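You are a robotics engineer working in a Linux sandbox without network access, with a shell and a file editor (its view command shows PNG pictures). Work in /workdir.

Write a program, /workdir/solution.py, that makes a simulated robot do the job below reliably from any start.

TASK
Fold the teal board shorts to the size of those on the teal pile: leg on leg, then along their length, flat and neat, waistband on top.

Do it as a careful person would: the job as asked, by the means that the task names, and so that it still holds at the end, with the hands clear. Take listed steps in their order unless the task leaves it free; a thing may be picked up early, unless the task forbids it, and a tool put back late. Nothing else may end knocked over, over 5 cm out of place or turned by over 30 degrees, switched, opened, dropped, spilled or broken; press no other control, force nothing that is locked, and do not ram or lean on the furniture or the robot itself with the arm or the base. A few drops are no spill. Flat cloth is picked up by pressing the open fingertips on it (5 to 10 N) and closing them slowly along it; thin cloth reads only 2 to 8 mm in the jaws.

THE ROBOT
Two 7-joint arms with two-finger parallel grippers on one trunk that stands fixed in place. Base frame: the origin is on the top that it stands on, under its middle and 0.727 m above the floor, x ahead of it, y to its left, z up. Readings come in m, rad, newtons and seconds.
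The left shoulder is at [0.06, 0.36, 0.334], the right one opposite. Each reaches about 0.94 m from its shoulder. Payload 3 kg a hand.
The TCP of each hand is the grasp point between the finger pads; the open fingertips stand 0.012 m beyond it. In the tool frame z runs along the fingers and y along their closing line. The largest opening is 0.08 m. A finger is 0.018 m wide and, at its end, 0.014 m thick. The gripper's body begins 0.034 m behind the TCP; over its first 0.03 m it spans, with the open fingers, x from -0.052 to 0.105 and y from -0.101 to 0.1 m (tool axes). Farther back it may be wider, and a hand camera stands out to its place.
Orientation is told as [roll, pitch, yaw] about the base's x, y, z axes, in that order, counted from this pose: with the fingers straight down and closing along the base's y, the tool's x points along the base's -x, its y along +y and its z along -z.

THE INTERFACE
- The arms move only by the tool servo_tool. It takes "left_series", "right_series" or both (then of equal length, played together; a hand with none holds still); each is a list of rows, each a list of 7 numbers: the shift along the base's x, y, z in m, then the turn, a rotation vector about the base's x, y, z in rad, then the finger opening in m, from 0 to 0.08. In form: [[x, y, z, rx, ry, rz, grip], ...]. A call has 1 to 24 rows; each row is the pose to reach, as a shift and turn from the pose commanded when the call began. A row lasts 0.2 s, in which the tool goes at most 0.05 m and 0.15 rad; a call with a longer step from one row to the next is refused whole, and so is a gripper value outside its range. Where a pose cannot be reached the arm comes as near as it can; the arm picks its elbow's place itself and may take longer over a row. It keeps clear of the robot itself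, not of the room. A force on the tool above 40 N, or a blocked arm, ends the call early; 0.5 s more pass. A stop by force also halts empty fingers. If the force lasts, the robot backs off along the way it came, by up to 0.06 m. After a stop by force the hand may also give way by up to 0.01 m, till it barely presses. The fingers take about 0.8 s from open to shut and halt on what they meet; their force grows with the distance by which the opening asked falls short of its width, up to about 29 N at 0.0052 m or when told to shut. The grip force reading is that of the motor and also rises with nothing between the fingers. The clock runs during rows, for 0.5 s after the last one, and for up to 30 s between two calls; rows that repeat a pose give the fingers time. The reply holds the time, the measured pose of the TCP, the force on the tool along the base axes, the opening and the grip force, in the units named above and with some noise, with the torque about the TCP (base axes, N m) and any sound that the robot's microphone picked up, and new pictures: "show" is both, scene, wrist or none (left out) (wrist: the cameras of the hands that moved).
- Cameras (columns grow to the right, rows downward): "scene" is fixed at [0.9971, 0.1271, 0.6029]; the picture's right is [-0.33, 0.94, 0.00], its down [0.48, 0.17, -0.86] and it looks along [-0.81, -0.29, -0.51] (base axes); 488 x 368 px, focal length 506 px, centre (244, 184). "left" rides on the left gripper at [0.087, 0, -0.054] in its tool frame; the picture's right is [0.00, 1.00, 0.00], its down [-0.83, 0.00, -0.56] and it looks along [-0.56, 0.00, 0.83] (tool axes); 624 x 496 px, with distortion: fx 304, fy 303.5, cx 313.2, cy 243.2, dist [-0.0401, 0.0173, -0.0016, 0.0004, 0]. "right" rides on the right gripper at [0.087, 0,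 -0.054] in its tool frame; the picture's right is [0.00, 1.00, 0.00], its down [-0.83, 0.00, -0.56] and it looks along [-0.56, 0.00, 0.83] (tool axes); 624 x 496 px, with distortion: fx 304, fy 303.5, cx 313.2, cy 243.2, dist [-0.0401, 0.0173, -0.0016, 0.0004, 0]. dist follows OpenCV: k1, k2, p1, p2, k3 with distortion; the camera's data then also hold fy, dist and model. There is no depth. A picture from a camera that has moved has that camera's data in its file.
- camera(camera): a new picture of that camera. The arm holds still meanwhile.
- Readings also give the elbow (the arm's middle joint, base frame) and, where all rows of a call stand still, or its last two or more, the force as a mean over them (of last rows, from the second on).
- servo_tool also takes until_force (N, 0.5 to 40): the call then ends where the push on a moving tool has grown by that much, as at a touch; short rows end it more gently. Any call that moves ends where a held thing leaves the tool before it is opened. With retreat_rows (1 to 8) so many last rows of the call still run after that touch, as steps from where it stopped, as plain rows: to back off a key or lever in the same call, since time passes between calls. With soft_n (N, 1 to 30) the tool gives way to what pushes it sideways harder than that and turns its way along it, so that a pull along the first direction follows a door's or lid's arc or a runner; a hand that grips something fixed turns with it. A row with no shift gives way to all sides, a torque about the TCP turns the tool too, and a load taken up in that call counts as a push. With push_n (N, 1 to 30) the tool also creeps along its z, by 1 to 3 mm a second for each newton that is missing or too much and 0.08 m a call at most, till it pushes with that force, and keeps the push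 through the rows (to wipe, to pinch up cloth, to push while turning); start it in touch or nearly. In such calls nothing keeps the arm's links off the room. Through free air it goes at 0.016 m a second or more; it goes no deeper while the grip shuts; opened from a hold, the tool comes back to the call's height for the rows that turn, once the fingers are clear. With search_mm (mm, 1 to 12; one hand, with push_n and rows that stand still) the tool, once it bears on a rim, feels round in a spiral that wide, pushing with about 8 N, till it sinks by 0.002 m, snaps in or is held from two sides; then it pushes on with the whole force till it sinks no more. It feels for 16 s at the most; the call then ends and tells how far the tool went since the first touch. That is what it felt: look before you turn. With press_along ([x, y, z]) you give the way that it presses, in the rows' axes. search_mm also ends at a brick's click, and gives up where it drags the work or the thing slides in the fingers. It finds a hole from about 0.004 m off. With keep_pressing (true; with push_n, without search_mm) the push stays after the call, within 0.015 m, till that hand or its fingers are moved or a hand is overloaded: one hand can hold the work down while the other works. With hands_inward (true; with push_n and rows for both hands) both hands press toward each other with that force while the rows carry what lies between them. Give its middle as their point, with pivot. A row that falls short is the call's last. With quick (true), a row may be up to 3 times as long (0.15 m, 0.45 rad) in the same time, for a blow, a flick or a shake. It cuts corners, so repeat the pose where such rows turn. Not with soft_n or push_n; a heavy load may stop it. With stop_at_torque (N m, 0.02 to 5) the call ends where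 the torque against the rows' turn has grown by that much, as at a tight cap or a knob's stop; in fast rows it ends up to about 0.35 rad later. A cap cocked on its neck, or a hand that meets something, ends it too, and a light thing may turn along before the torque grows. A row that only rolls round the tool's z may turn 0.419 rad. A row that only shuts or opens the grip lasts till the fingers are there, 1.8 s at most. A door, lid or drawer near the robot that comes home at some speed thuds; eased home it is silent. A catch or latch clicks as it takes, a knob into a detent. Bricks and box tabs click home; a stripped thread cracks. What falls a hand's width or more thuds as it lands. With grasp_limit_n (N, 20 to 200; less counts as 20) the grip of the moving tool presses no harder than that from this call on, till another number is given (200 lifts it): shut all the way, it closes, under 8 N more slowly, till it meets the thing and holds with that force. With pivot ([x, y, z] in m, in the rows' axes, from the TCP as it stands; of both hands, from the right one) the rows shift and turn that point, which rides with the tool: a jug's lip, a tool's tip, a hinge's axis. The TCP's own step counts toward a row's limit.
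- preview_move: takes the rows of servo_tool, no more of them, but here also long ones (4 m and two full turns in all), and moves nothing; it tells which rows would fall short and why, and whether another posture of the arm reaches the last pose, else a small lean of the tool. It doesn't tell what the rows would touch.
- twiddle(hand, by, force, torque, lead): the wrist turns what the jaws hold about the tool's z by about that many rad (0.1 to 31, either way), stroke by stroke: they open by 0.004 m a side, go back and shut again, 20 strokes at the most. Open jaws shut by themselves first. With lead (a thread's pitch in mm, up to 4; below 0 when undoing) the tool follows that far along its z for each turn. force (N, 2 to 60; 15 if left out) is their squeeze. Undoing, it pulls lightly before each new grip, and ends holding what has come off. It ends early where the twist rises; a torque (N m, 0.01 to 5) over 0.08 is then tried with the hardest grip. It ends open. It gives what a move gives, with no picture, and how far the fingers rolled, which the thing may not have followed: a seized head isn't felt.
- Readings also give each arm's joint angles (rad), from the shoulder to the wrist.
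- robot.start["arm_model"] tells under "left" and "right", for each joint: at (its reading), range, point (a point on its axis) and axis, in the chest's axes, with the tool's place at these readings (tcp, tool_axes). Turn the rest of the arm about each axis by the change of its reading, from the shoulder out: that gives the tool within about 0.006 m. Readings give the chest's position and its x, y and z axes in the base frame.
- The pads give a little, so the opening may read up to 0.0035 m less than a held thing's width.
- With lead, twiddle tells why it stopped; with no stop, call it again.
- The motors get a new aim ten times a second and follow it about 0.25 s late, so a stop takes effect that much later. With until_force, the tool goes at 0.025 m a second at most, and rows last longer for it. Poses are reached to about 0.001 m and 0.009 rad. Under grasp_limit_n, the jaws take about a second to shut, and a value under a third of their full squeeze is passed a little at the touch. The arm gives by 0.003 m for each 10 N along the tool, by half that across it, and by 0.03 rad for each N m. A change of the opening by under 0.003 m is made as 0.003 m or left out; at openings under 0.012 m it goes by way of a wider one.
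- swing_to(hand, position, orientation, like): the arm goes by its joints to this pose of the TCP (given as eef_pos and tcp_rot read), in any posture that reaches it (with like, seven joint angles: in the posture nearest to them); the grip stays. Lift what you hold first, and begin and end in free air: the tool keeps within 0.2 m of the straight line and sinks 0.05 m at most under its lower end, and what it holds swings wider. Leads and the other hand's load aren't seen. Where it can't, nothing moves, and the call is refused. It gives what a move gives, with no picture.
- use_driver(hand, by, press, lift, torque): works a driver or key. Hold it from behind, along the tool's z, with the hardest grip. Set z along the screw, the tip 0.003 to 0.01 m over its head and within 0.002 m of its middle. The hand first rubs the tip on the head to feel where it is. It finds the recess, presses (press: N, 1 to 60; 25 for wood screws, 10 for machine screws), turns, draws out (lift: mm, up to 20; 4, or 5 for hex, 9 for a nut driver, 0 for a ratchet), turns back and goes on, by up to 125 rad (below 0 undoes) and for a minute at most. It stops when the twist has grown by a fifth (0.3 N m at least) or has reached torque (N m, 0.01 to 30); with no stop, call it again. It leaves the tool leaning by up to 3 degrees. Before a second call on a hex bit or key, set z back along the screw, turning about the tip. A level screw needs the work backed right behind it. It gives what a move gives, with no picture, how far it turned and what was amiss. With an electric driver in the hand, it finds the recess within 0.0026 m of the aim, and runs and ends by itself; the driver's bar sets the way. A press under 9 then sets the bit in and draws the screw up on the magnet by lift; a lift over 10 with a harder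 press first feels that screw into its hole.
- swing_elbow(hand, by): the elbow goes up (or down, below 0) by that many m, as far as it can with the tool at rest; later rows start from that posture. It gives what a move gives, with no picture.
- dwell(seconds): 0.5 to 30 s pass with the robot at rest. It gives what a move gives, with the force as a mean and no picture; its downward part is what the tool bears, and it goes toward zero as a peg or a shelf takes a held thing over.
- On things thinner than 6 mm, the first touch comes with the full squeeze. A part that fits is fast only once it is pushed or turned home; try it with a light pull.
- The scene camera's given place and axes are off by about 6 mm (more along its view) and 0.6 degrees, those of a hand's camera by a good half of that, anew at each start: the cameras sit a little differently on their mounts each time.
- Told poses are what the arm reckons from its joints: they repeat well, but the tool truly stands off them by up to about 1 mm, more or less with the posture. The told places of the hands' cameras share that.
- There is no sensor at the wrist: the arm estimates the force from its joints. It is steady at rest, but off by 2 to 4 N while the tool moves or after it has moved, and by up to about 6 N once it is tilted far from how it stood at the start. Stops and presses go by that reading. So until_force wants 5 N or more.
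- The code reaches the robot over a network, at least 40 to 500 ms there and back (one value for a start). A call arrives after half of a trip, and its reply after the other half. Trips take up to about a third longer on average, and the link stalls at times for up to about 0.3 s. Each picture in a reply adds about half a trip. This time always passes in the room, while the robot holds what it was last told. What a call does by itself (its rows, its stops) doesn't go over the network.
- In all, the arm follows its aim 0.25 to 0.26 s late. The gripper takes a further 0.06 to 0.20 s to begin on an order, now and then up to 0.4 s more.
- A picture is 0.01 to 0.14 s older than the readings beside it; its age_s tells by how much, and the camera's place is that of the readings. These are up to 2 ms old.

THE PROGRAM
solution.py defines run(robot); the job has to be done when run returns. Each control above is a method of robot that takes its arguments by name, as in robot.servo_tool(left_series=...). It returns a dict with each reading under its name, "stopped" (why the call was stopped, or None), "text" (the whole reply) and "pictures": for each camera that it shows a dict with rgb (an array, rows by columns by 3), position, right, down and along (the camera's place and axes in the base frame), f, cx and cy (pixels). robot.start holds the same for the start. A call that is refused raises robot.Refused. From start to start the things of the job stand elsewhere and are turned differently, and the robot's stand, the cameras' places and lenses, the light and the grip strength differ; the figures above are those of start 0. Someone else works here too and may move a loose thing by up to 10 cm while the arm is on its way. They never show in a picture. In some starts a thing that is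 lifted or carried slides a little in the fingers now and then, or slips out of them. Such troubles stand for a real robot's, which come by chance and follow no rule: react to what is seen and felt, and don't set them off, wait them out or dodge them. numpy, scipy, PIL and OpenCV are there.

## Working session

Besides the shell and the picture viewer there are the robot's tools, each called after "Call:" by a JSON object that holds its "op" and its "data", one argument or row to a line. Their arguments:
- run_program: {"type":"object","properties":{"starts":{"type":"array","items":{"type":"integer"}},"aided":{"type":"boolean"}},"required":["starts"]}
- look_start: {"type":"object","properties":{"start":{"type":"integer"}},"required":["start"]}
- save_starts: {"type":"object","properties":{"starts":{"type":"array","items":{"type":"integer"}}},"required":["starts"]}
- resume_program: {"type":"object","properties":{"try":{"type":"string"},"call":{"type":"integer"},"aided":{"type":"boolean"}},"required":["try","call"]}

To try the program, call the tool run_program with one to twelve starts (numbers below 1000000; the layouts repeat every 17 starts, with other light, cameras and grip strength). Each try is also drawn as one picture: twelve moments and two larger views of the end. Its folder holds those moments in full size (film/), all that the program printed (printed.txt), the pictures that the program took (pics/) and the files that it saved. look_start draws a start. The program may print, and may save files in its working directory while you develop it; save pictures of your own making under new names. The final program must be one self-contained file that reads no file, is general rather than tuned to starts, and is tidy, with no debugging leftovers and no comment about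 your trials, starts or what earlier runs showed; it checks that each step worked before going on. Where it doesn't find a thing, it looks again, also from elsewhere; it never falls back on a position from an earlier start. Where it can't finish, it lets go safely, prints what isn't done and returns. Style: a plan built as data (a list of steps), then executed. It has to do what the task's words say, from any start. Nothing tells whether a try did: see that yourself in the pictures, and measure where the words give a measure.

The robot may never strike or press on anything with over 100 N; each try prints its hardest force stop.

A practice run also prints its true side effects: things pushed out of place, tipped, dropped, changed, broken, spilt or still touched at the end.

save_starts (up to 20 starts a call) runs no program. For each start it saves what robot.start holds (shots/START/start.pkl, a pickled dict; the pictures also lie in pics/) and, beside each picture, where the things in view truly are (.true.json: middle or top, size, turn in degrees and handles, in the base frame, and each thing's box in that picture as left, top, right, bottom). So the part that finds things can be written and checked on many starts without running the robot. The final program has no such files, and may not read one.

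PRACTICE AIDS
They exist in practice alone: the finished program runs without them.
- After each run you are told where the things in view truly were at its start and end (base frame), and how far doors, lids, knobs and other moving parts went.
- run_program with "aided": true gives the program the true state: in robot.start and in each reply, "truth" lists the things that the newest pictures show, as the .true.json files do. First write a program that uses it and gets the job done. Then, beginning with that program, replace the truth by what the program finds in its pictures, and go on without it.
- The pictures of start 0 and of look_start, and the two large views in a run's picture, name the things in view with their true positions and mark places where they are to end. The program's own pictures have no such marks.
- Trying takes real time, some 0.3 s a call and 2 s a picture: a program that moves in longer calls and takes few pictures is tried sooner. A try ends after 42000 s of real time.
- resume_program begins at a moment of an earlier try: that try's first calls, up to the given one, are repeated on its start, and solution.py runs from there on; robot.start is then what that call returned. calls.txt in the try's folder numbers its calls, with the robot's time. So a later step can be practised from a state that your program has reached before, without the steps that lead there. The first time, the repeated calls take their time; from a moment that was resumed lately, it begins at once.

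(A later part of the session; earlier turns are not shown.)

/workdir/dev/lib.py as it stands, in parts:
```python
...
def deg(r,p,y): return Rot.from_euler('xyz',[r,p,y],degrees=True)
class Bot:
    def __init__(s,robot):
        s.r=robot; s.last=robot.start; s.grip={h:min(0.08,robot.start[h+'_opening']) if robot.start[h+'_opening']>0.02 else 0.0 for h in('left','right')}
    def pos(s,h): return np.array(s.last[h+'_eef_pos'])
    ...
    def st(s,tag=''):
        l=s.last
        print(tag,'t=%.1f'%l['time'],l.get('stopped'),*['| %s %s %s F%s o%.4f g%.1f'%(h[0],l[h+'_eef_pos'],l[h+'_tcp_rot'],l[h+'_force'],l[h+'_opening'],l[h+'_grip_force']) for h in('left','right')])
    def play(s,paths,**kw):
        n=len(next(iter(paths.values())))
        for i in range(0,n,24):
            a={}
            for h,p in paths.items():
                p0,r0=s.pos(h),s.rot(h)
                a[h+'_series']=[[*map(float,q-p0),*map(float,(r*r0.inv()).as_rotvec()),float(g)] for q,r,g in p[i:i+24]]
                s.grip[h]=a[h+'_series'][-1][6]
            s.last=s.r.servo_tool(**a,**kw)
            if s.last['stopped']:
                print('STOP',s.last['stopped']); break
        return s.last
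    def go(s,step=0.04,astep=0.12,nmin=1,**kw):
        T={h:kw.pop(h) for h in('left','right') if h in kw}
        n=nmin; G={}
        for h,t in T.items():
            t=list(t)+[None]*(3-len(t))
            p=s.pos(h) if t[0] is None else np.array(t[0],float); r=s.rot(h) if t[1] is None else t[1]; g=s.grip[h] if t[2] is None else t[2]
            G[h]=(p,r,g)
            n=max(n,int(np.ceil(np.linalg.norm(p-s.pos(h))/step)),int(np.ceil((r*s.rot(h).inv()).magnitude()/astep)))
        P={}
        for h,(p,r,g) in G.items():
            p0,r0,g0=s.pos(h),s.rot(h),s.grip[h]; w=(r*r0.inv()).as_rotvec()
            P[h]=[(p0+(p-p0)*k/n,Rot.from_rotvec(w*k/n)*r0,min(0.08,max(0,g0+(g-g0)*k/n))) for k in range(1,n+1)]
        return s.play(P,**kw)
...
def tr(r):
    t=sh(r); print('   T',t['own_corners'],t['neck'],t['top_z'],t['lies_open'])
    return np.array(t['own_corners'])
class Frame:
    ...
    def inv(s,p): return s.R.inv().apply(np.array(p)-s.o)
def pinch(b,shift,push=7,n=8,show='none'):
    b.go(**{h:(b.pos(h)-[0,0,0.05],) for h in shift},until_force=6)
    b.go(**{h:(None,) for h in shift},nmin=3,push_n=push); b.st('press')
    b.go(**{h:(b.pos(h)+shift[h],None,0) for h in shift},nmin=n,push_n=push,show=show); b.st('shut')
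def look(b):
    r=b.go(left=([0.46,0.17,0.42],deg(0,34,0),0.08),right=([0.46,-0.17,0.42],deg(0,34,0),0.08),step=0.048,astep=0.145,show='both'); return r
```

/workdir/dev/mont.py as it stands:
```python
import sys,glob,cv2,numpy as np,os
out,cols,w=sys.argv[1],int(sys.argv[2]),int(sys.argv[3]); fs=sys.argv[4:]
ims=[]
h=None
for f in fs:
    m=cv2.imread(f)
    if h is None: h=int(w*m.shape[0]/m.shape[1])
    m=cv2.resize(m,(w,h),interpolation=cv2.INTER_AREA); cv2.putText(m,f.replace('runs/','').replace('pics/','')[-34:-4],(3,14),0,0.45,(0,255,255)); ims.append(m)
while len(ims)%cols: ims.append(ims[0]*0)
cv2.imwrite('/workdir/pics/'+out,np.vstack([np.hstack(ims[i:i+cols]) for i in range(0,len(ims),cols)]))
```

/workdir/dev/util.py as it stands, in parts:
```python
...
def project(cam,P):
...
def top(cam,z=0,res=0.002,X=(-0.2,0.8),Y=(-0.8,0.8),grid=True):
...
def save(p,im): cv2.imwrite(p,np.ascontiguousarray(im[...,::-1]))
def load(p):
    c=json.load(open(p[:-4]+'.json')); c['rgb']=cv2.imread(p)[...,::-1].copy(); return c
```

Call:
{"op": "run_program", "data": {
  "starts": [9],
  "aided": true
}}

```text
start 9: the program ran to its end; ended at 30 s after 13 calls; force stops 0; side effects: none; picture: runs/005_start9/film.png
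truly, at the start (base frame, m): board shorts middle [0.339, -0.016, -0.005], its own corners (two of the hem, then the upper outer ends) [[0.582, -0.329, -0.001], [0.572, 0.305, -0.001], [0.094, 0.179, 0.0], [0.101, -0.214, 0.003]], the middle of its top edge [0.097, -0.019, -0.006], 100% lying open; folded board shorts middle [0.352, 0.468, 0.017], turned 89.0 degrees; folded board shorts middle [0.36, 0.479, 0.0], turned 87.0 degrees
truly, at the end (base frame, m): board shorts middle [0.349, -0.075, 0.0], its own corners (two of the hem, then the upper outer ends) [[0.572, -0.268, -0.004], [0.553, -0.196, 0.011], [0.128, -0.098, 0.02], [0.112, -0.106, 0.001]], the middle of its top edge [0.129, 0.083, 0.006], 50% lying open
1.6 None | l [0.5077, 0.2844, 0.0092] [0.005, -0.344, -1.557] F[0.9, 0.7, 6.9] o0.0038 g36.4 | r [0.1726, 0.1666, 0.0079] [0.005, -0.002, 1.587] F[-3.3, -1.7, 8.9] o0.0032 g11.1
 t=14.5 None | l [0.5055, 0.2255, 0.2752] [-0.009, -0.265, -1.558] F[-1.9, 0.7, -1.0] o0.0038 g37.1 | r [0.1741, 0.129, 0.172] [-0.001, 0.002, 1.58] F[-0.4, -1.7, 0.7] o0.0031 g10.4
   T [[0.568, -0.307, -0.003], [0.517, 0.245, 0.238], [0.142, 0.156, 0.149], [0.104, -0.149, 0.002]] [0.119, 0.046, -0.003] 0.274 0.79
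 t=16.0 None | l [0.5074, 0.2253, 0.3229] [0.002, -0.263, -1.562] F[-1.7, 0.3, -0.6] o0.0038 g37.1 | r [0.1737, 0.13, 0.2027] [-0.003, 0.0, 1.58] F[-0.3, -0.5, 0.4] o0.0031 g10.9
   T [[0.572, -0.267, -0.003], [0.52, 0.245, 0.286], [0.142, 0.158, 0.182], [0.112, -0.105, 0.002]] [0.129, 0.088, 0.003] 0.321 0.72
drag 0.08520678409004748 [ 0.47160714 -0.25492588 -0.003     ] [ 0.01349546 -0.08766055  0.002     ]
 t=18.2 None | l [0.5094, 0.0725, 0.2925] [0.0, -0.004, -1.559] F[-1.4, -0.2, 0.3] o0.0038 g36.9 | r [0.1742, 0.069, 0.1834] [-0.001, 0.0, 1.58] F[-1.4, 0.0, 1.5] o0.0031 g11.1
   T [[0.572, -0.267, -0.003], [0.522, 0.101, 0.261], [0.141, 0.096, 0.167], [0.112, -0.105, 0.002]] [0.129, 0.089, -0.006] 0.294 0.59
 t=21.0 None | l [0.5111, -0.1067, 0.1738] [0.002, 0.092, -1.557] F[-1.8, 1.7, 1.4] o0.0038 g36.6 | r [0.1752, -0.042, 0.1112] [0.0, -0.26, 1.587] F[0.0, -0.8, 2.1] o0.0031 g10.7
   T [[0.572, -0.267, -0.003], [0.525, -0.076, 0.147], [0.14, -0.014, 0.104], [0.112, -0.105, 0.002]] [0.129, 0.089, -0.005] 0.177 0.52
 t=23.5 None | l [0.5126, -0.2195, 0.0258] [0.0, 0.089, -1.566] F[-1.2, 0.7, 2.3] o0.0038 g36.0 | r [0.1759, -0.1099, 0.025] [-0.005, -0.351, 1.583] F[1.3, 1.2, 2.2] o0.0031 g10.7
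   T [[0.572, -0.268, -0.004], [0.533, -0.19, 0.008], [0.139, -0.092, 0.027], [0.112, -0.105, 0.001]] [0.129, 0.083, 0.006] 0.028 0.5
 t=25.9 None | l [0.5123, -0.2191, 0.0256] [-0.002, 0.089, -1.566] F[-0.6, -0.6, 1.8] o0.0406 g0.1 | r [0.1759, -0.11, 0.0249] [-0.005, -0.349, 1.583] F[1.3, 0.3, 1.4] o0.0398 g0.1
   T [[0.572, -0.268, -0.004], [0.548, -0.195, 0.01], [0.127, -0.097, 0.014], [0.112, -0.106, 0.0]] [0.129, 0.083, 0.006] 0.029 0.5
 t=27.5 None | l [0.5123, -0.2188, 0.0856] [-0.002, 0.089, -1.566] F[-0.8, -0.3, 0.9] o0.0406 g0.1 | r [0.1761, -0.1111, 0.0842] [-0.003, -0.349, 1.583] F[-1.7, -1.0, 1.4] o0.0400 g0.1
   T [[0.572, -0.268, -0.004], [0.553, -0.196, 0.011], [0.128, -0.098, 0.02], [0.112, -0.106, 0.001]] [0.129, 0.083, 0.006] 0.033 0.5
124.73361253738403
```

```bash
cd /workdir; R=$(ls -d runs/* | tail -1); head -8 $R/printed.txt; cd $R/pics; python3 /workdir/dev/mont.py m.png 6 330 $(ls *.png | grep -v ^000)
```

```text
   T [[0.582, -0.329, -0.001], [0.572, 0.305, -0.001], [0.094, 0.179, 0.0], [0.101, -0.214, 0.003]] [0.097, -0.019, -0.006] 0.011 1.0
 t=5.7 None | l [0.5289, 0.2855, 0.0346] [-0.001, -0.349, -1.555] F[-1.0, 0.5, -1.3] o0.0450 g0.1 | r [0.1504, 0.1659, 0.035] [-0.002, 0.002, 1.583] F[-0.2, -0.1, 0.6] o0.0450 g0.0
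STOP stopped in row 2 (left hand): the force on the tool changed by as much as was asked; the commanded pose now lies on the row's line, as far along as the tool got
press t=9.2 None | l [0.5295, 0.2851, 0.0093] [0.003, -0.347, -1.557] F[-2.3, 2.3, 6.1] o0.0450 g0.0 | r [0.1513, 0.166, 0.0081] [0.002, 0.002, 1.585] F[0.1, -3.3, 6.4] o0.0450 g0.0
shut t=11.6 None | l [0.5077, 0.2844, 0.0092] [0.005, -0.344, -1.557] F[0.9, 0.7, 6.9] o0.0038 g36.4 | r [0.1726, 0.1666, 0.0079] [0.005, -0.002, 1.587] F[-3.3, -1.7, 8.9] o0.0032 g11.1
 t=14.5 None | l [0.5055, 0.2255, 0.2752] [-0.009, -0.265, -1.558] F[-1.9, 0.7, -1.0] o0.0038 g37.1 | r [0.1741, 0.129, 0.172] [-0.001, 0.002, 1.58] F[-0.4, -1.7, 0.7] o0.0031 g10.4
   T [[0.568, -0.307, -0.003], [0.517, 0.245, 0.238], [0.142, 0.156, 0.149], [0.104, -0.149, 0.002]] [0.119, 0.046, -0.003] 0.274 0.79
 t=16.0 None | l [0.5074, 0.2253, 0.3229] [0.002, -0.263, -1.562] F[-1.7, 0.3, -0.6] o0.0038 g37.1 | r [0.1737, 0.13, 0.2027] [-0.003, 0.0, 1.58] F[-0.3, -0.5, 0.4] o0.0031 g10.9
```

View /workdir/pics/m.png

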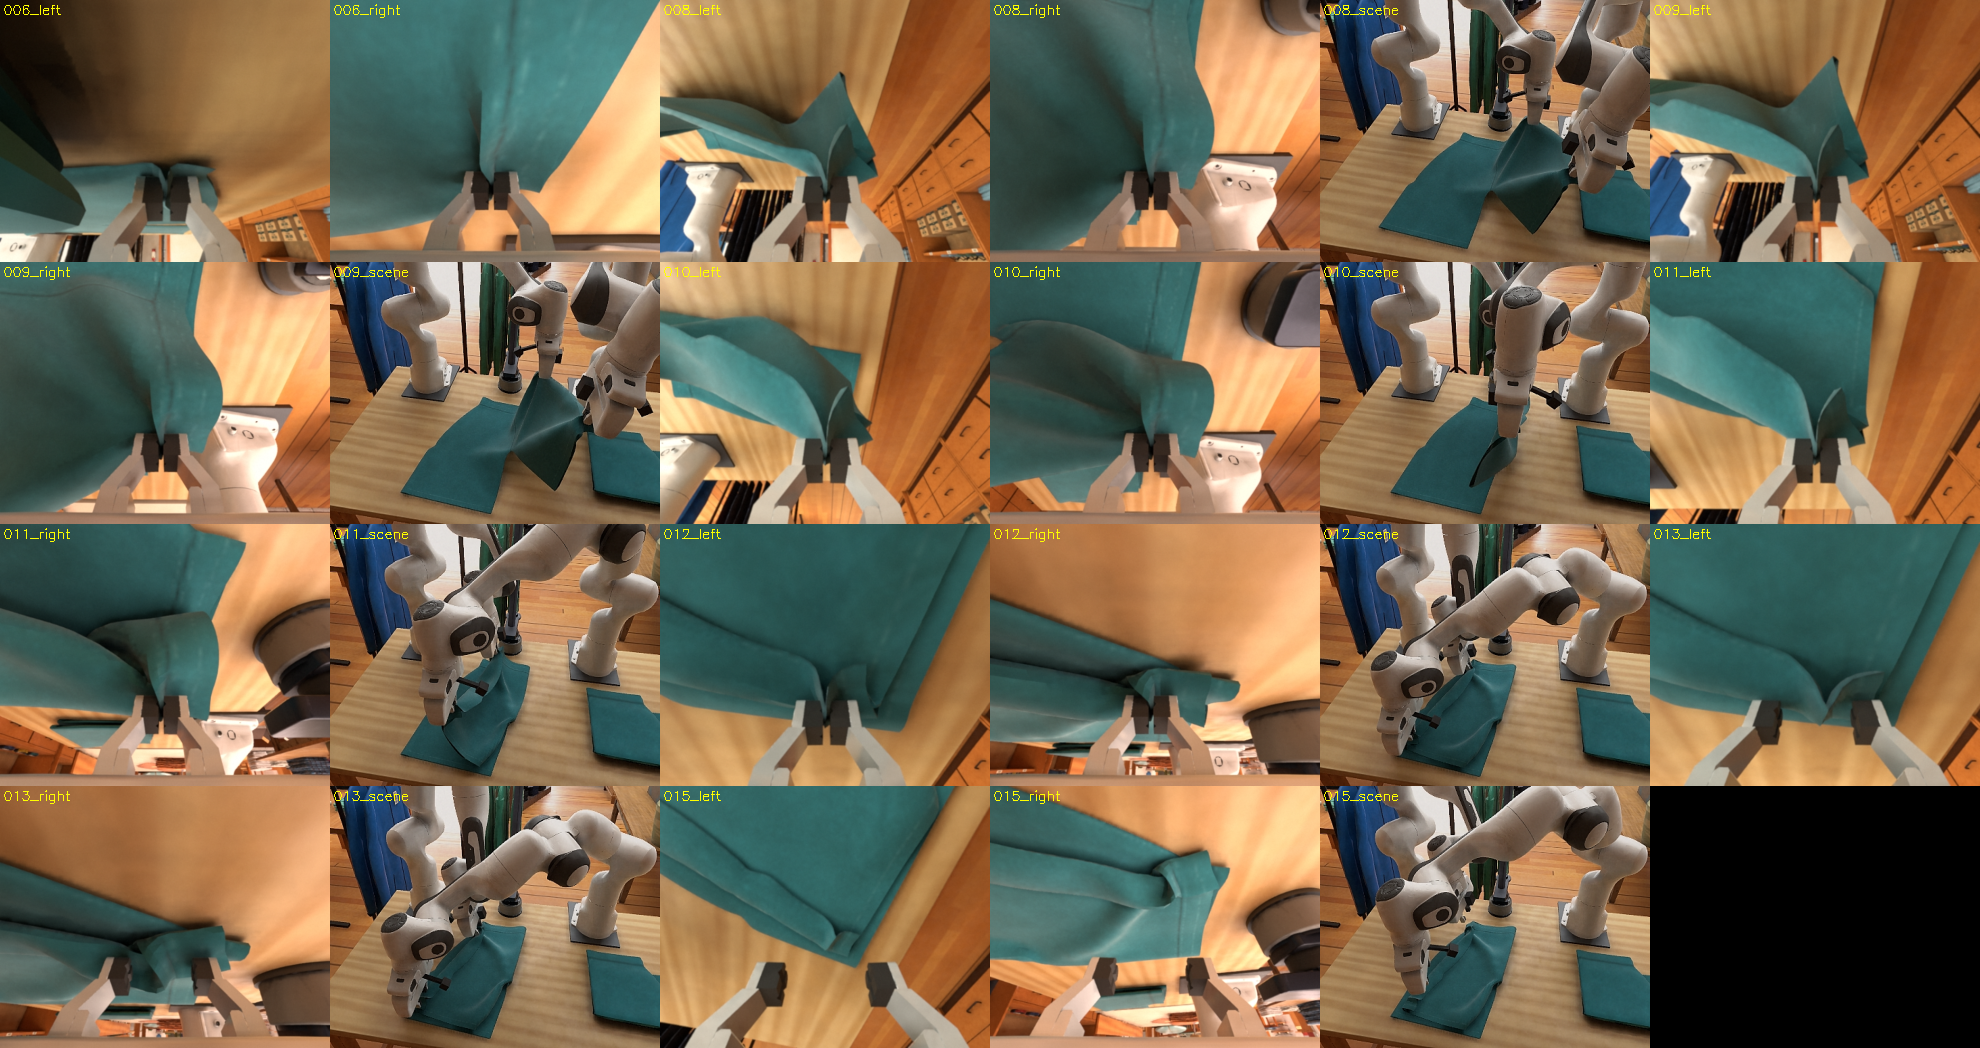

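```bash
cd /workdir; R=$(ls -d runs/* | tail -1); cat $R/calls.txt | tail -3; cd $R/pics; python3 /workdir/dev/mont.py m.png 3 620 009_scene.png 011_scene.png 015_scene.png 015_left.png 015_right.png 006_left.png
```

```text
11 25.9 s servo_tool
12 27.5 s servo_tool
13 29.1 s servo_tool
```

View /workdir/pics/m.png

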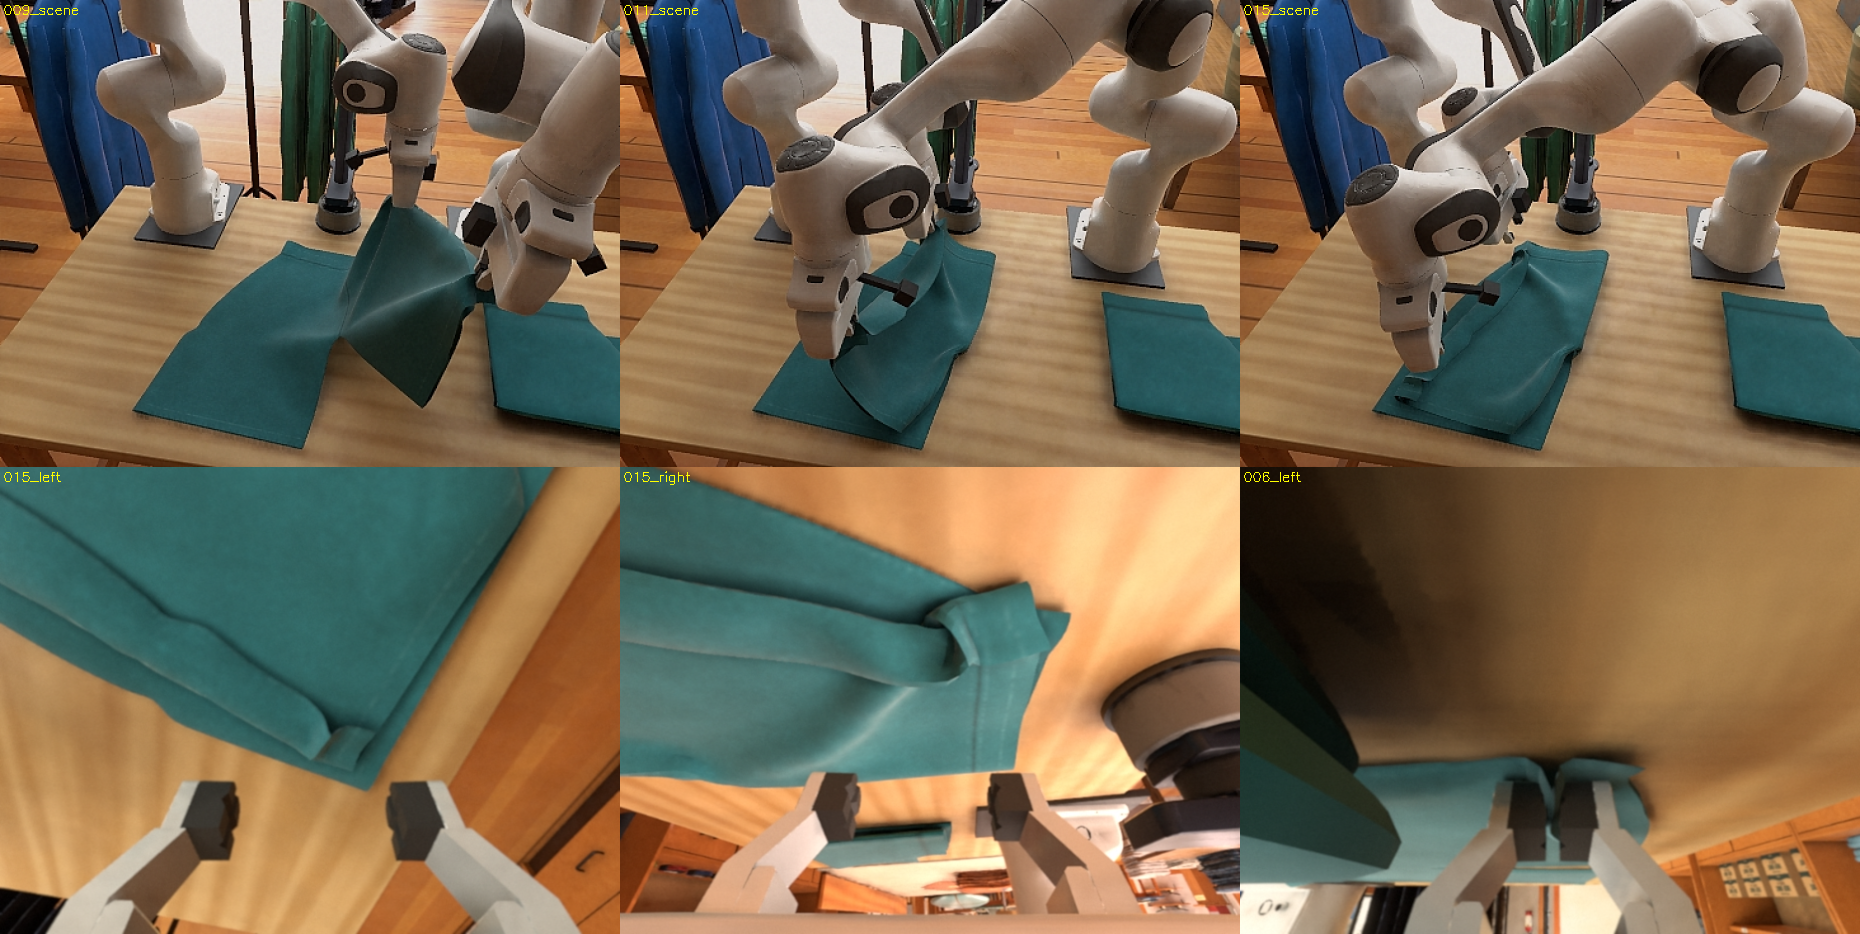

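```bash
cd /workdir && python3 - <<'E'
s=open('dev/lib.py').read()
s=s.replace("""                print('STOP',s.last['stopped']); break
""","""                if 'as was asked' not in s.last['stopped']: print('STOP',s.last['stopped'])
                break
            for line in s.last['text'].split('\\n'):
                if not line.startswith(('left_','right_','time','chest','left joints','right joints')): print('NOTE',line[:250])
""")
s=s.replace("""print(tag,'t=%.1f'%l['time'],l.get('stopped'),*['| %s %s %s F%s o%.4f g%.1f'%(h[0],l[h+'_eef_pos'],l[h+'_tcp_rot'],l[h+'_force'],l[h+'_opening'],l[h+'_grip_force']) for h in('left','right')])""",
"""print(tag,'t=%.0f'%l['time'],*['| %s %s F%s o%.1f g%.0f'%(h[0],l[h+'_eef_pos'],np.round(l[h+'_force']).astype(int),l[h+'_opening']*1000,l[h+'_grip_force']) for h in('left','right')])""")
open('dev/lib.py','w').write(s)
E
cat > dev/e4.py <<'E'
def run(robot):
    b=Bot(robot); c=tr(robot.start); F=Frame(c); t=time.time()
    U=F.R.apply([1,0,0]); V=F.R.apply([0,1,0]); S={'left':1,'right':-1}; I={'left':1,'right':0}
    def at(h,du,dv,z): 
        p=c[I[h]]+U*du+V*dv*S[h]; p[2]=z; return p
    b.go(**{h:(at(h,0,0.05,0.02),F.r(0,0),0.02) for h in S})
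    b.go(**{h:(b.pos(h)-[0,0,0.05],) for h in S},until_force=6)
    r=b.go(**{h:(None,) for h in S},nmin=3,push_n=7,show='wrist'); b.st('table'); c=tr(r)
    b.go(**{h:(b.pos(h)+[0,0,0.03],) for h in S})
    for E in [{'left':(0.012,0.025),'right':(0.018,0.03)},{'left':(0.024,0.035),'right':(0.03,0.04)},{'left':(0.04,0.05),'right':(0.032,0.022)}]:
        b.go(**{h:(at(h,-0.015,-E[h][0]+E[h][1]/2-0.002,0.025),F.r(0,0),E[h][1]) for h in S},nmin=2)
        pinch(b,{h:-V*S[h]*E[h][1]/2 for h in S},show='wrist',n=6)
        r=b.go(**{h:(b.pos(h)-V*S[h]*0.06+[0,0,0.08],) for h in S},show='wrist',step=0.025); b.st('up'); cc=tr(r)
        for h in S: print('  rel',h,E[h],np.round(F.R.inv().apply(cc[I[h]]-b.pos(h))*[1,S[h],1],3))
        r=b.go(**{h:(b.pos(h)+V*S[h]*0.06-[0,0,0.075],) for h in S})
        b.go(**{h:(None,None,0.04) for h in S},nmin=2)
        r=b.go(**{h:(b.pos(h)+[0,0,0.04],) for h in S},show='wrist'); c=tr(r)
    print(time.time()-t)
E
cat dev/lib.py dev/e4.py > solution.py
```

```text
(no output)
```

Call:
{"op": "run_program", "data": {
  "starts": [0],
  "aided": true
}}

```text
start 0: the program ran to its end; ended at 45 s after 28 calls; force stops 2, the hardest at 115 N; side effects: none; picture: runs/006_start0/film.png
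truly, at the start (base frame, m): board shorts middle [0.334, -0.042, -0.004], its own corners (two of the hem, then the upper outer ends) [[0.559, -0.369, 0.0], [0.586, 0.265, 0.0], [0.102, 0.166, 0.0], [0.085, -0.226, 0.004]], the middle of its top edge [0.093, -0.032, -0.005], 100% lying open
truly, at the end (base frame, m): board shorts middle [0.346, -0.038, -0.004], its own corners (two of the hem, then the upper outer ends) [[0.562, -0.328, -0.005], [0.584, 0.248, -0.005], [0.109, 0.165, -0.001], [0.103, -0.23, 0.003]], the middle of its top edge [0.104, -0.034, -0.005], 100% lying open
adings are from after the stop); the commanded pose is now the measured one
NOTE stops so far: 1, the hardest at 115 N
NOTE stops so far: 1, the hardest at 115 N
   T [[0.562, -0.353, -0.003], [0.581, 0.264, -0.005], [0.103, 0.166, -0.001], [0.091, -0.228, 0.003]] [0.096, -0.033, -0.005] 0.01 1.0
NOTE stops so far: 1, the hardest at 115 N
NOTE stops so far: 1, the hardest at 115 N
press t=24 | l [0.5664, 0.2567, 0.0086] F[-2  1  6] o36.3 g0 | r [0.5486, -0.3407, 0.0073] F[-2  1  9] o39.6 g0
NOTE stops so far: 1, the hardest at 115 N
shut t=26 | l [0.5662, 0.2398, 0.0094] F[-1  4  8] o1.2 g3 | r [0.5496, -0.3206, 0.0077] F[1 0 6] o3.3 g29
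STOP stopped in row 3 (left hand): the held thing left the tool; the commanded pose is now the measured one
up t=27 | l [0.5631, 0.1978, 0.0622] F[ 0  0 -2] o0.0 g0 | r [0.5503, -0.2789, 0.0596] F[ 0  1 -2] o3.0 g29
   T [[0.561, -0.28, 0.048], [0.58, 0.258, -0.002], [0.103, 0.165, -0.001], [0.095, -0.23, 0.003]] [0.098, -0.034, -0.005] 0.063 0.98
  rel left (0.024, 0.035) [ 0.014  0.061 -0.064]
  rel right (0.03, 0.04) [ 0.011  0.001 -0.012]
STOP stopped in row 3 (right hand): the force on the tool passed its limit at 109 N (the readings are from after the stop); the commanded pose is now the measured one
NOTE stops so far: 2, the hardest at 115 N
NOTE stops so far: 2, the hardest at 115 N
   T [[0.56, -0.339, 0.005], [0.584, 0.269, -0.004], [0.105, 0.163, -0.001], [0.098, -0.231, 0.003]] [0.101, -0.036, -0.005] 0.018 1.0
NOTE stops so far: 2, the hardest at 115 N
NOTE stops so far: 2, the hardest at 115 N
press t=36 | l [0.569, 0.2521, 0.0085] F[-1  1  7] o49.8 g0 | r [0.5478, -0.3157, 0.0083] F[-2  0 10] o21.9 g0
NOTE stops so far: 2, the hardest at 115 N
shut t=38 | l [0.5683, 0.2275, 0.0089] F[-1  4  6] o4.5 g14 | r [0.5481, -0.3049, 0.0084] F[ 0 -2  7] o2.7 g13
NOTE stops so far: 2, the hardest at 115 N
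up t=40 | l [0.5643, 0.1678, 0.0854] F[-2  0  0] o3.9 g29 | r [0.5503, -0.2447, 0.0851] F[-1  0 -2] o2.7 g12
   T [[0.563, -0.258, 0.067], [0.578, 0.168, 0.072], [0.108, 0.165, -0.001], [0.103, -0.231, 0.005]] [0.104, -0.035, -0.005] 0.089 0.86
  rel left (0.04, 0.05) [ 0.014  0.001 -0.013]
  rel right (0.032, 0.022) [ 0.013  0.013 -0.018]
NOTE stops so far: 2, the hardest at 115 N
NOTE stops so far: 2, the hardest at 115 N
NOTE stops so far: 2, the hardest at 115 N
   T [[0.562, -0.328, -0.005], [0.584, 0.248, -0.005], [0.109, 0.165, -0.001], [0.103, -0.23, 0.003]] [0.104, -0.034, -0.005] 0.014 1.0
186.4498906135559
```

```bash
cd /workdir; R=$(ls -d runs/* | tail -1); head -12 $R/printed.txt; cd $R/pics; python3 /workdir/dev/mont.py m.png 6 320 $(ls *.png | grep -v ^000 | tail -n +3)
```

```text
   T [[0.559, -0.369, 0.0], [0.586, 0.265, 0.0], [0.102, 0.166, 0.0], [0.085, -0.226, 0.004]] [0.093, -0.032, -0.005] 0.012 1.0
table t=5 | l [0.5886, 0.315, 0.0064] F[-5  0  7] o20.1 g0 | r [0.5569, -0.4189, 0.0051] F[-3  0  6] o20.1 g0
   T [[0.559, -0.369, 0.0], [0.586, 0.265, 0.0], [0.102, 0.166, 0.0], [0.085, -0.226, 0.004]] [0.093, -0.032, -0.005] 0.012 1.0
press t=11 | l [0.5717, 0.2636, 0.0088] F[-1  0  7] o25.2 g0 | r [0.5455, -0.3636, 0.0076] F[-1  0  8] o30.3 g0
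shut t=13 | l [0.5714, 0.2522, 0.0085] F[-2  2  7] o0.0 g2 | r [0.5463, -0.3493, 0.0082] F[ 1 -2  7] o3.9 g9
STOP stopped in row 3 (left hand): the held thing left the tool; the commanded pose is now the measured one
up t=14 | l [0.568, 0.2137, 0.0553] F[-3  1 -1] o0.0 g2 | r [0.5464, -0.3101, 0.0554] F[ 0  1 -2] o2.1 g4
   T [[0.559, -0.311, 0.047], [0.582, 0.262, -0.004], [0.102, 0.166, -0.001], [0.089, -0.228, 0.003]] [0.095, -0.033, -0.005] 0.047 1.0
  rel left (0.012, 0.025) [ 0.012  0.049 -0.059]
  rel right (0.018, 0.03) [ 0.013  0.    -0.008]
STOP stopped in row 3 (left hand): the force on the tool passed its limit at 115 N (the readings are from after the stop); the commanded pose is now the measured one
NOTE stops so far: 1, the hardest at 115 N
```

View /workdir/pics/m.png

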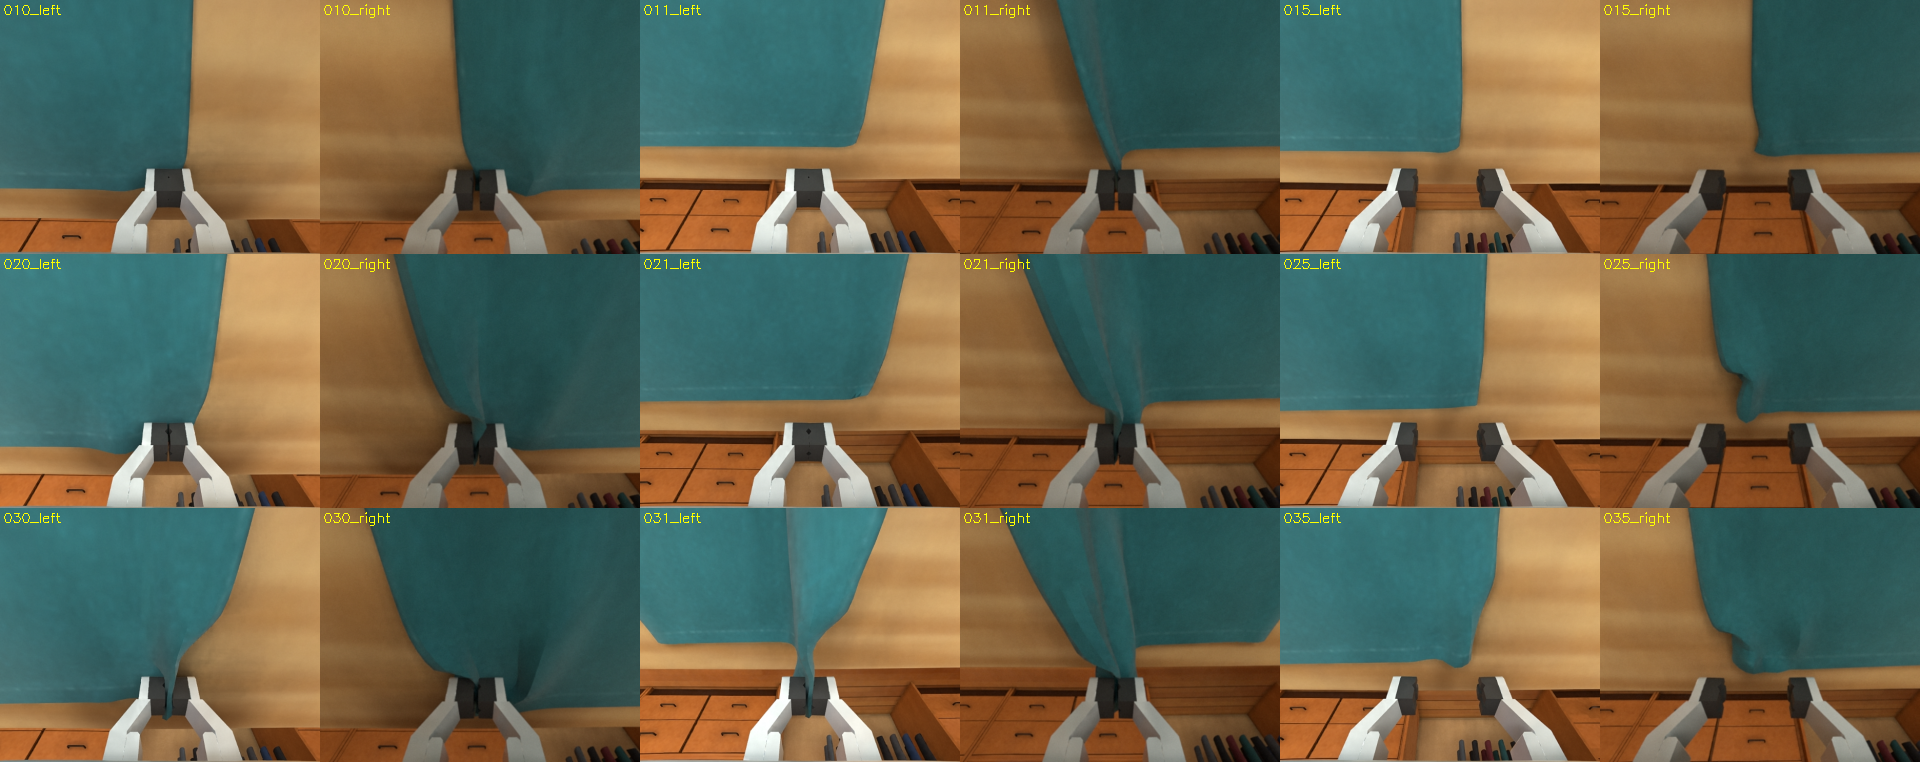

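```bash
cd /workdir && python3 -c "
import sys; sys.path.insert(0,'dev')
from util import *
c=np.array([[0.559, -0.369, 0.0], [0.586, 0.265, 0.0], [0.102, 0.166, 0.0], [0.085, -0.226, 0.004]])
o=(c[2]+c[3])/2; U=(c[0]+c[1])/2-o; U[2]=0; U/=np.linalg.norm(U); V=np.cross([0,0,1],U); o[2]=-0.003
us=np.arange(-0.05,0.56,0.001); vs=np.arange(-0.35,0.7,0.001)
P=o+us[:,None,None]*U+vs[None,:,None]*V
ims=[]
for h in('left','right'):
    cam=load(f'runs/003_start0/pics/001_{h}.png'); u,v=project(cam,P); im=cv2.remap(cam['rgb'],u.astype('f4'),v.astype('f4'),2)
    f=im.astype(float); m=(f[...,1]+f[...,2])/2>f[...,0]*1.15
    print(h,im[200,300],im[540,400])
    for uu in (0.01,0.04,0.1,0.2,0.275,0.28,0.29,0.3,0.32,0.36,0.4,0.44,0.47):
        r=m[int((uu+0.05)*1000)]; print(uu,np.round(vs[1:][r[1:]!=r[:-1]],3))
    for vv in (-0.15,0,0.15,0.45,0.66):
        r=m[:,int((vv+0.35)*1000)]; print('v',vv,np.round(us[1:][r[1:]!=r[:-1]],3))
    ims.append(im)
save('pics/top.png',ims[0])
"
```

```text
left [ 57 118 121] [173 126  75]
0.01 [-0.201  0.2  ]
0.04 [-0.206  0.205  0.365  0.567]
0.1 [-0.238  0.237  0.371  0.671]
0.2 [-0.274  0.275  0.378  0.683]
0.275 [-0.285  0.287  0.384  0.675]
0.28 [-0.286  0.288  0.384  0.672]
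0.29 [-0.291 -0.007  0.011  0.294  0.383  0.671]
0.3 [-0.299 -0.013  0.017  0.302  0.387  0.606  0.607  0.608]
0.32 [-0.303 -0.017  0.021  0.305]
0.36 [-0.307 -0.022  0.026  0.309]
0.4 [-0.31  -0.026  0.031  0.313]
0.44 [-0.314 -0.03   0.035  0.316]
0.47 [-0.317 -0.072  0.037  0.318]
v -0.15 [-0.007  0.472]
v 0 [-0.007  0.283]
v 0.15 [-0.007  0.472]
v 0.45 [0.025 0.31 ]
v 0.66 [0.09  0.296]
right [ 48 100  98] [149 105  59]
0.01 [-0.204  0.196]
0.04 [-0.212  0.205  0.373  0.434]
0.1 [-0.243  0.236  0.376  0.438]
0.2 [-0.28   0.272  0.38   0.443]
0.275 [-0.291  0.283  0.384  0.448]
0.28 [-0.292  0.285  0.383  0.448]
0.29 [-0.297 -0.014  0.007  0.292  0.39   0.448]
0.3 [-0.304 -0.019  0.012  0.299  0.4    0.449]
0.32 [-0.309 -0.024  0.016  0.301]
0.36 [-0.312 -0.028  0.021  0.306]
0.4 [-0.316 -0.032  0.026  0.31 ]
0.44 [-0.319 -0.036  0.03   0.126  0.197  0.313]
0.47 [-0.321 -0.04   0.036  0.094  0.29   0.312]
v -0.15 [-0.009  0.473]
v 0 [-0.01   0.283]
v 0.15 [-0.011  0.439]
v 0.45 []
v 0.66 []
```

View /workdir/pics/top.png

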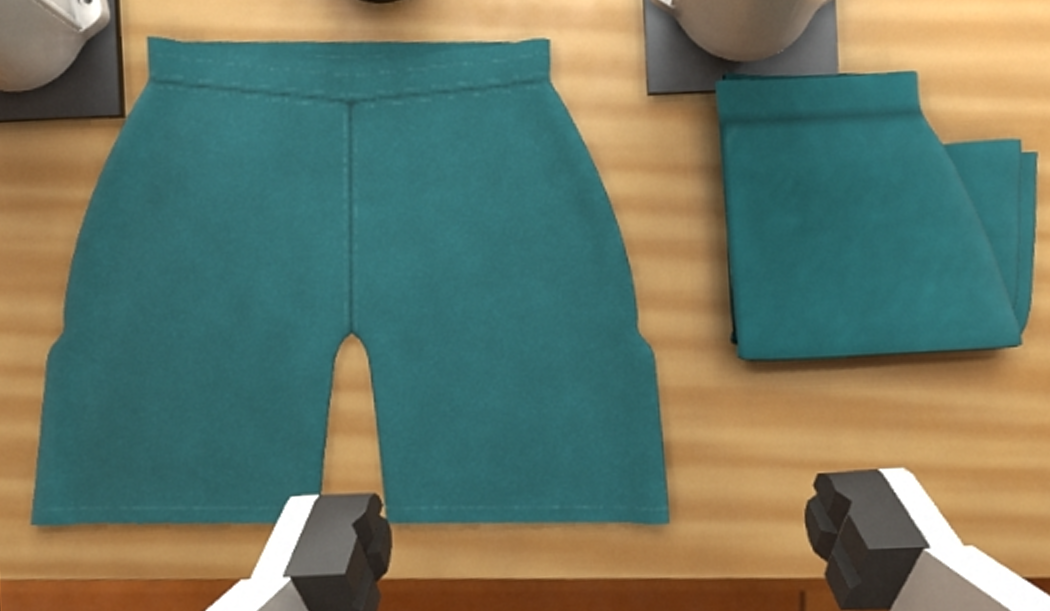

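```bash
cd /workdir && python3 - <<'E'
s=open('dev/lib.py').read()
s=s.replace("""            G[h]=(p,r,g)
""","""            if 'until_force' not in kw and 'push_n' not in kw: p[2]=max(p[2],min(s.floor,s.pos(h)[2]))
            G[h]=(p,r,g)
""").replace("s.r=robot;","s.r=robot; s.floor=0.022;").replace("'left joints',","'stops so','left joints',")
s=s.replace("b.st('press')","b.floor=max(b.pos(h)[2] for h in shift)+0.002")
open('dev/lib.py','w').write(s)
E
cat > dev/e5.py <<'E'
def run(robot):
    b=Bot(robot); c=tr(robot.start); F=Frame(c); t=time.time()
    two=abs(F.th)>3
    uw,uh=0.035,(0.43 if two else 0.262)
    b.go(left=(F.p(0.45,0.1,0.15),F.r(0,-100),0.08 if two else 0.05),right=(F.p(0.2,-0.15,0.15),F.r(0,100),0.05))
    b.go(left=(F.p(uh,0,0.025),F.r(0,-180)),right=(F.p(uw+0.05,0,0.08),F.r(0,180))); b.st()
    if two:
        b.go(left=(b.pos('left')-[0,0,0.05],),until_force=6)
        b.go(left=(None,),nmin=2,push_n=7,show='wrist')
        b.go(left=(None,None,0.025),nmin=6,push_n=7,show='wrist')
        b.go(left=(F.p(uh,0,0.025),))
    b.go(left=(None,None,0.06 if two else 0.05),right=(F.p(uw,0,0.025),),nmin=3); b.st()
    pinch(b,{'left':0,'right':0},show='wrist')
    def to(v,z,l,**k):
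        r=b.go(left=(F.p(uh,v,z),F.r(l,-180)),right=(F.p(uw,v,z),F.r(l,180)),step=0.03,show='both',**k); b.st(); return tr(r)
    to(0,0.18,0)
    to(-0.05,0.35,0)
    to(-0.15,0.33,0)
    to(0.0,0.15,-10)
    to(0.14,0.03,-20)
    r=b.go(left=(None,None,0.04),right=(None,None,0.04),nmin=3); b.st(); tr(r)
    b.go(left=(b.pos('left')+[0,0,0.1],),right=(b.pos('right')+[0.03,-0.02,0.1],)); b.st()
    b.go(left=([0.5,0.2,0.3],deg(0,0,-80)),right=([0.3,-0.1,0.3],deg(0,0,80)))
    tr(look(b)); print(time.time()-t)
E
cat dev/lib.py dev/e5.py > solution.py
```

```text
(no output)
```

Call:
{"op": "run_program", "data": {
  "starts": [9,13],
  "aided": true
}}

```text
start 9: the program ran to its end; ended at 50 s after 15 calls; force stops 0; side effects: none; picture: runs/007_start9/film.png
truly, at the start (base frame, m): board shorts middle [0.339, -0.016, -0.005], its own corners (two of the hem, then the upper outer ends) [[0.582, -0.329, -0.001], [0.572, 0.305, -0.001], [0.094, 0.179, 0.0], [0.101, -0.214, 0.003]], the middle of its top edge [0.097, -0.019, -0.006], 100% lying open; folded board shorts middle [0.352, 0.468, 0.017], turned 89.0 degrees; folded board shorts middle [0.36, 0.479, 0.0], turned 87.0 degrees
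truly, at the end (base frame, m): board shorts middle [0.308, -0.001, 0.005], its own corners (two of the hem, then the upper outer ends) [[0.433, -0.086, -0.006], [0.416, -0.014, -0.006], [0.097, -0.03, -0.006], [0.095, -0.05, 0.024]], the middle of its top edge [0.096, 0.137, 0.004], 41% lying open
   T [[0.582, -0.329, -0.001], [0.572, 0.305, -0.001], [0.094, 0.179, 0.0], [0.101, -0.214, 0.003]] [0.097, -0.019, -0.006] 0.011 1.0
 t=8 | l [0.3595, -0.0141, 0.0245] F[-2  1  1] o49.0 g0 | r [0.1823, -0.0162, 0.08] F[-1  0  1] o50.0 g0
 t=9 | l [0.3597, -0.014, 0.0247] F[-2  1  1] o49.0 g0 | r [0.1322, -0.0166, 0.0255] F[ 0 -1  1] o50.0 g0
shut t=26 | l [0.3598, -0.0143, 0.0072] F[-2  0  7] o6.2 g14 | r [0.1329, -0.017, 0.0087] F[-1 -2  5] o4.4 g37
 t=28 | l [0.3586, -0.0142, 0.1789] F[-2  0 -1] o6.2 g14 | r [0.1318, -0.0173, 0.1786] F[ 1 -1  1] o4.3 g37
   T [[0.538, -0.229, -0.004], [0.531, 0.21, -0.005], [0.089, 0.017, -0.006], [0.091, -0.05, -0.004]] [0.099, -0.02, 0.176] 0.186 0.55
 t=31 | l [0.3601, -0.064, 0.3499] F[-1  0  0] o6.2 g14 | r [0.1335, -0.0674, 0.35] F[0 0 0] o4.3 g37
   T [[0.425, -0.016, -0.006], [0.421, 0.03, -0.006], [0.093, -0.053, 0.161], [0.096, -0.096, 0.162]] [0.101, -0.07, 0.347] 0.357 0.14
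 t=33 | l [0.3616, -0.1654, 0.3293] F[-2  1 -1] o6.2 g14 | r [0.1345, -0.167, 0.3297] F[ 0 -1  1] o4.3 g37
   T [[0.417, -0.103, -0.006], [0.398, -0.045, -0.006], [0.094, -0.157, 0.14], [0.098, -0.199, 0.142]] [0.101, -0.17, 0.327] 0.336 0.14
 t=36 | l [0.3594, -0.0139, 0.151] F[-2  0  0] o6.1 g13 | r [0.1318, -0.0165, 0.1505] F[ 1 -2  0] o4.3 g37
   T [[0.417, -0.103, -0.006], [0.396, -0.038, -0.006], [0.099, -0.027, -0.006], [0.097, -0.077, -0.005]] [0.099, -0.02, 0.148] 0.157 0.26
 t=38 | l [0.3583, 0.1257, 0.029] F[-3 -1  0] o6.0 g13 | r [0.1315, 0.1224, 0.0297] F[ 0 -2  1] o4.3 g37
   T [[0.433, -0.086, -0.006], [0.416, -0.014, -0.006], [0.097, -0.03, -0.006], [0.096, -0.05, 0.025]] [0.098, 0.12, 0.027] 0.062 0.4
 t=40 | l [0.358, 0.1255, 0.0296] F[-3  0  0] o40.0 g0 | r [0.1315, 0.1224, 0.0294] F[-1 -1  0] o39.8 g0
   T [[0.433, -0.086, -0.006], [0.416, -0.014, -0.006], [0.097, -0.03, -0.006], [0.095, -0.05, 0.024]] [0.097, 0.133, 0.013] 0.061 0.41
 t=43 | l [0.3581, 0.1254, 0.1301] F[-2  1  0] o40.0 g0 | r [0.1615, 0.1021, 0.1298] F[ 1 -2  1] o39.8 g0
   T [[0.433, -0.086, -0.006], [0.416, -0.014, -0.006], [0.097, -0.03, -0.006], [0.095, -0.05, 0.024]] [0.096, 0.137, 0.004] 0.061 0.41
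264.73282170295715

start 13: the program ran to its end; ended at 48 s after 19 calls; force stops 0; side effects: none; picture: runs/007_start13/film.png
truly, at the start (base frame, m): board shorts middle [0.345, 0.043, -0.002], its own corners (two of the hem, then the upper outer ends) [[0.622, -0.242, 0.002], [0.542, 0.387, 0.002], [0.081, 0.209, 0.002], [0.131, -0.181, 0.006]], the middle of its top edge [0.106, 0.012, -0.003], 100% lying open; folded board shorts middle [0.286, 0.52, 0.02], turned 100.0 degrees; folded board shorts middle [0.291, 0.533, 0.003], turned 97.0 degrees
truly, at the end (base frame, m): board shorts middle [0.347, 0.072, 0.003], its own corners (two of the hem, then the upper outer ends) [[0.613, -0.049, -0.003], [0.601, 0.006, -0.003], [0.124, -0.021, -0.003], [0.123, -0.033, 0.018]], the middle of its top edge [0.088, 0.156, 0.006], 50% lying open
   T [[0.622, -0.242, 0.002], [0.542, 0.387, 0.002], [0.081, 0.209, 0.002], [0.131, -0.181, 0.006]] [0.106, 0.012, -0.003] 0.014 1.0
 t=7 | l [0.5329, 0.0667, 0.0249] F[0 1 1] o80.0 g0 | r [0.1901, 0.0244, 0.0802] F[1 1 1] o51.6 g0
 t=16 | l [0.533, 0.0674, 0.0225] F[-1  1  0] o59.6 g0 | r [0.1414, 0.0182, 0.0248] F[1 0 0] o51.6 g0
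shut t=23 | l [0.5334, 0.0664, 0.0114] F[-1  0  7] o2.2 g42 | r [0.1413, 0.019, 0.0114] F[0 2 8] o5.2 g42
 t=25 | l [0.5322, 0.0668, 0.1763] F[-2  0 -1] o2.2 g42 | r [0.1394, 0.0167, 0.1774] F[ 2  1 -2] o5.0 g42
   T [[0.608, -0.087, 0.0], [0.566, 0.232, -0.001], [0.107, 0.053, -0.002], [0.116, -0.035, -0.002]] [0.108, 0.012, 0.182] 0.185 0.45
 t=28 | l [0.5386, 0.0167, 0.3502] F[0 2 0] o2.2 g42 | r [0.1477, -0.0309, 0.3502] F[ 2  0 -1] o5.0 g42
   T [[0.6, 0.013, 0.073], [0.598, 0.042, 0.08], [0.12, -0.019, 0.165], [0.122, -0.06, 0.163]] [0.117, -0.035, 0.355] 0.358 0.11
 t=30 | l [0.5517, -0.0826, 0.3296] F[-2  1 -2] o2.2 g42 | r [0.1589, -0.1308, 0.3289] F[ 1  1 -2] o5.0 g42
   T [[0.612, -0.075, 0.052], [0.607, -0.045, 0.06], [0.132, -0.115, 0.144], [0.134, -0.156, 0.141]] [0.128, -0.135, 0.334] 0.337 0.1
 t=33 | l [0.5327, 0.0668, 0.1505] F[-2  1  0] o2.2 g42 | r [0.1401, 0.019, 0.1513] F[ 1 -1  0] o4.8 g42
   T [[0.611, -0.062, -0.003], [0.6, 0.003, -0.003], [0.122, -0.018, -0.003], [0.125, -0.054, 0.004]] [0.109, 0.016, 0.156] 0.159 0.27
NOTE right hand out of reach, approached as far as the arm can: row 7 (row 7: the arm would meet the robot's body; short by 0.021 m and 0.017 rad)
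 t=37 | l [0.5151, 0.2058, 0.0302] F[-1 -1  0] o2.2 g42 | r [0.1261, 0.1414, 0.043] F[1 0 0] o4.8 g42
   T [[0.612, -0.047, -0.003], [0.601, 0.006, -0.003], [0.124, -0.021, -0.003], [0.123, -0.033, 0.019]] [0.095, 0.139, 0.048] 0.051 0.48
 t=39 | l [0.5154, 0.2058, 0.0303] F[0 0 0] o40.2 g0 | r [0.1262, 0.1414, 0.0431] F[1 0 1] o39.8 g0
   T [[0.613, -0.049, -0.003], [0.601, 0.006, -0.003], [0.124, -0.021, -0.003], [0.123, -0.033, 0.019]] [0.09, 0.15, 0.02] 0.03 0.5
 t=41 | l [0.5158, 0.2056, 0.1303] F[0 0 0] o40.2 g0 | r [0.1563, 0.1209, 0.1433] F[1 1 0] o39.8 g0
   T [[0.613, -0.049, -0.003], [0.601, 0.006, -0.003], [0.124, -0.021, -0.003], [0.123, -0.033, 0.018]] [0.088, 0.156, 0.006] 0.025 0.5
222.23628687858582
```

```bash
cd /workdir; A=$(ls -d runs/* | tail -2|head -1); B=$(ls -d runs/* | tail -1); python3 dev/mont.py m.png 4 480 $(ls $A/pics/*scene.png | tail -n +2) $(ls $A/pics/*left.png | tail -5|head -1) $(ls $A/pics/*left.png | tail -1) $(ls $B/pics/*scene.png | tail -n +2) $(ls $B/pics/*left.png | tail -5|head -1) $(ls $B/pics/*left.png | tail -1)
```

```text
(no output)
```

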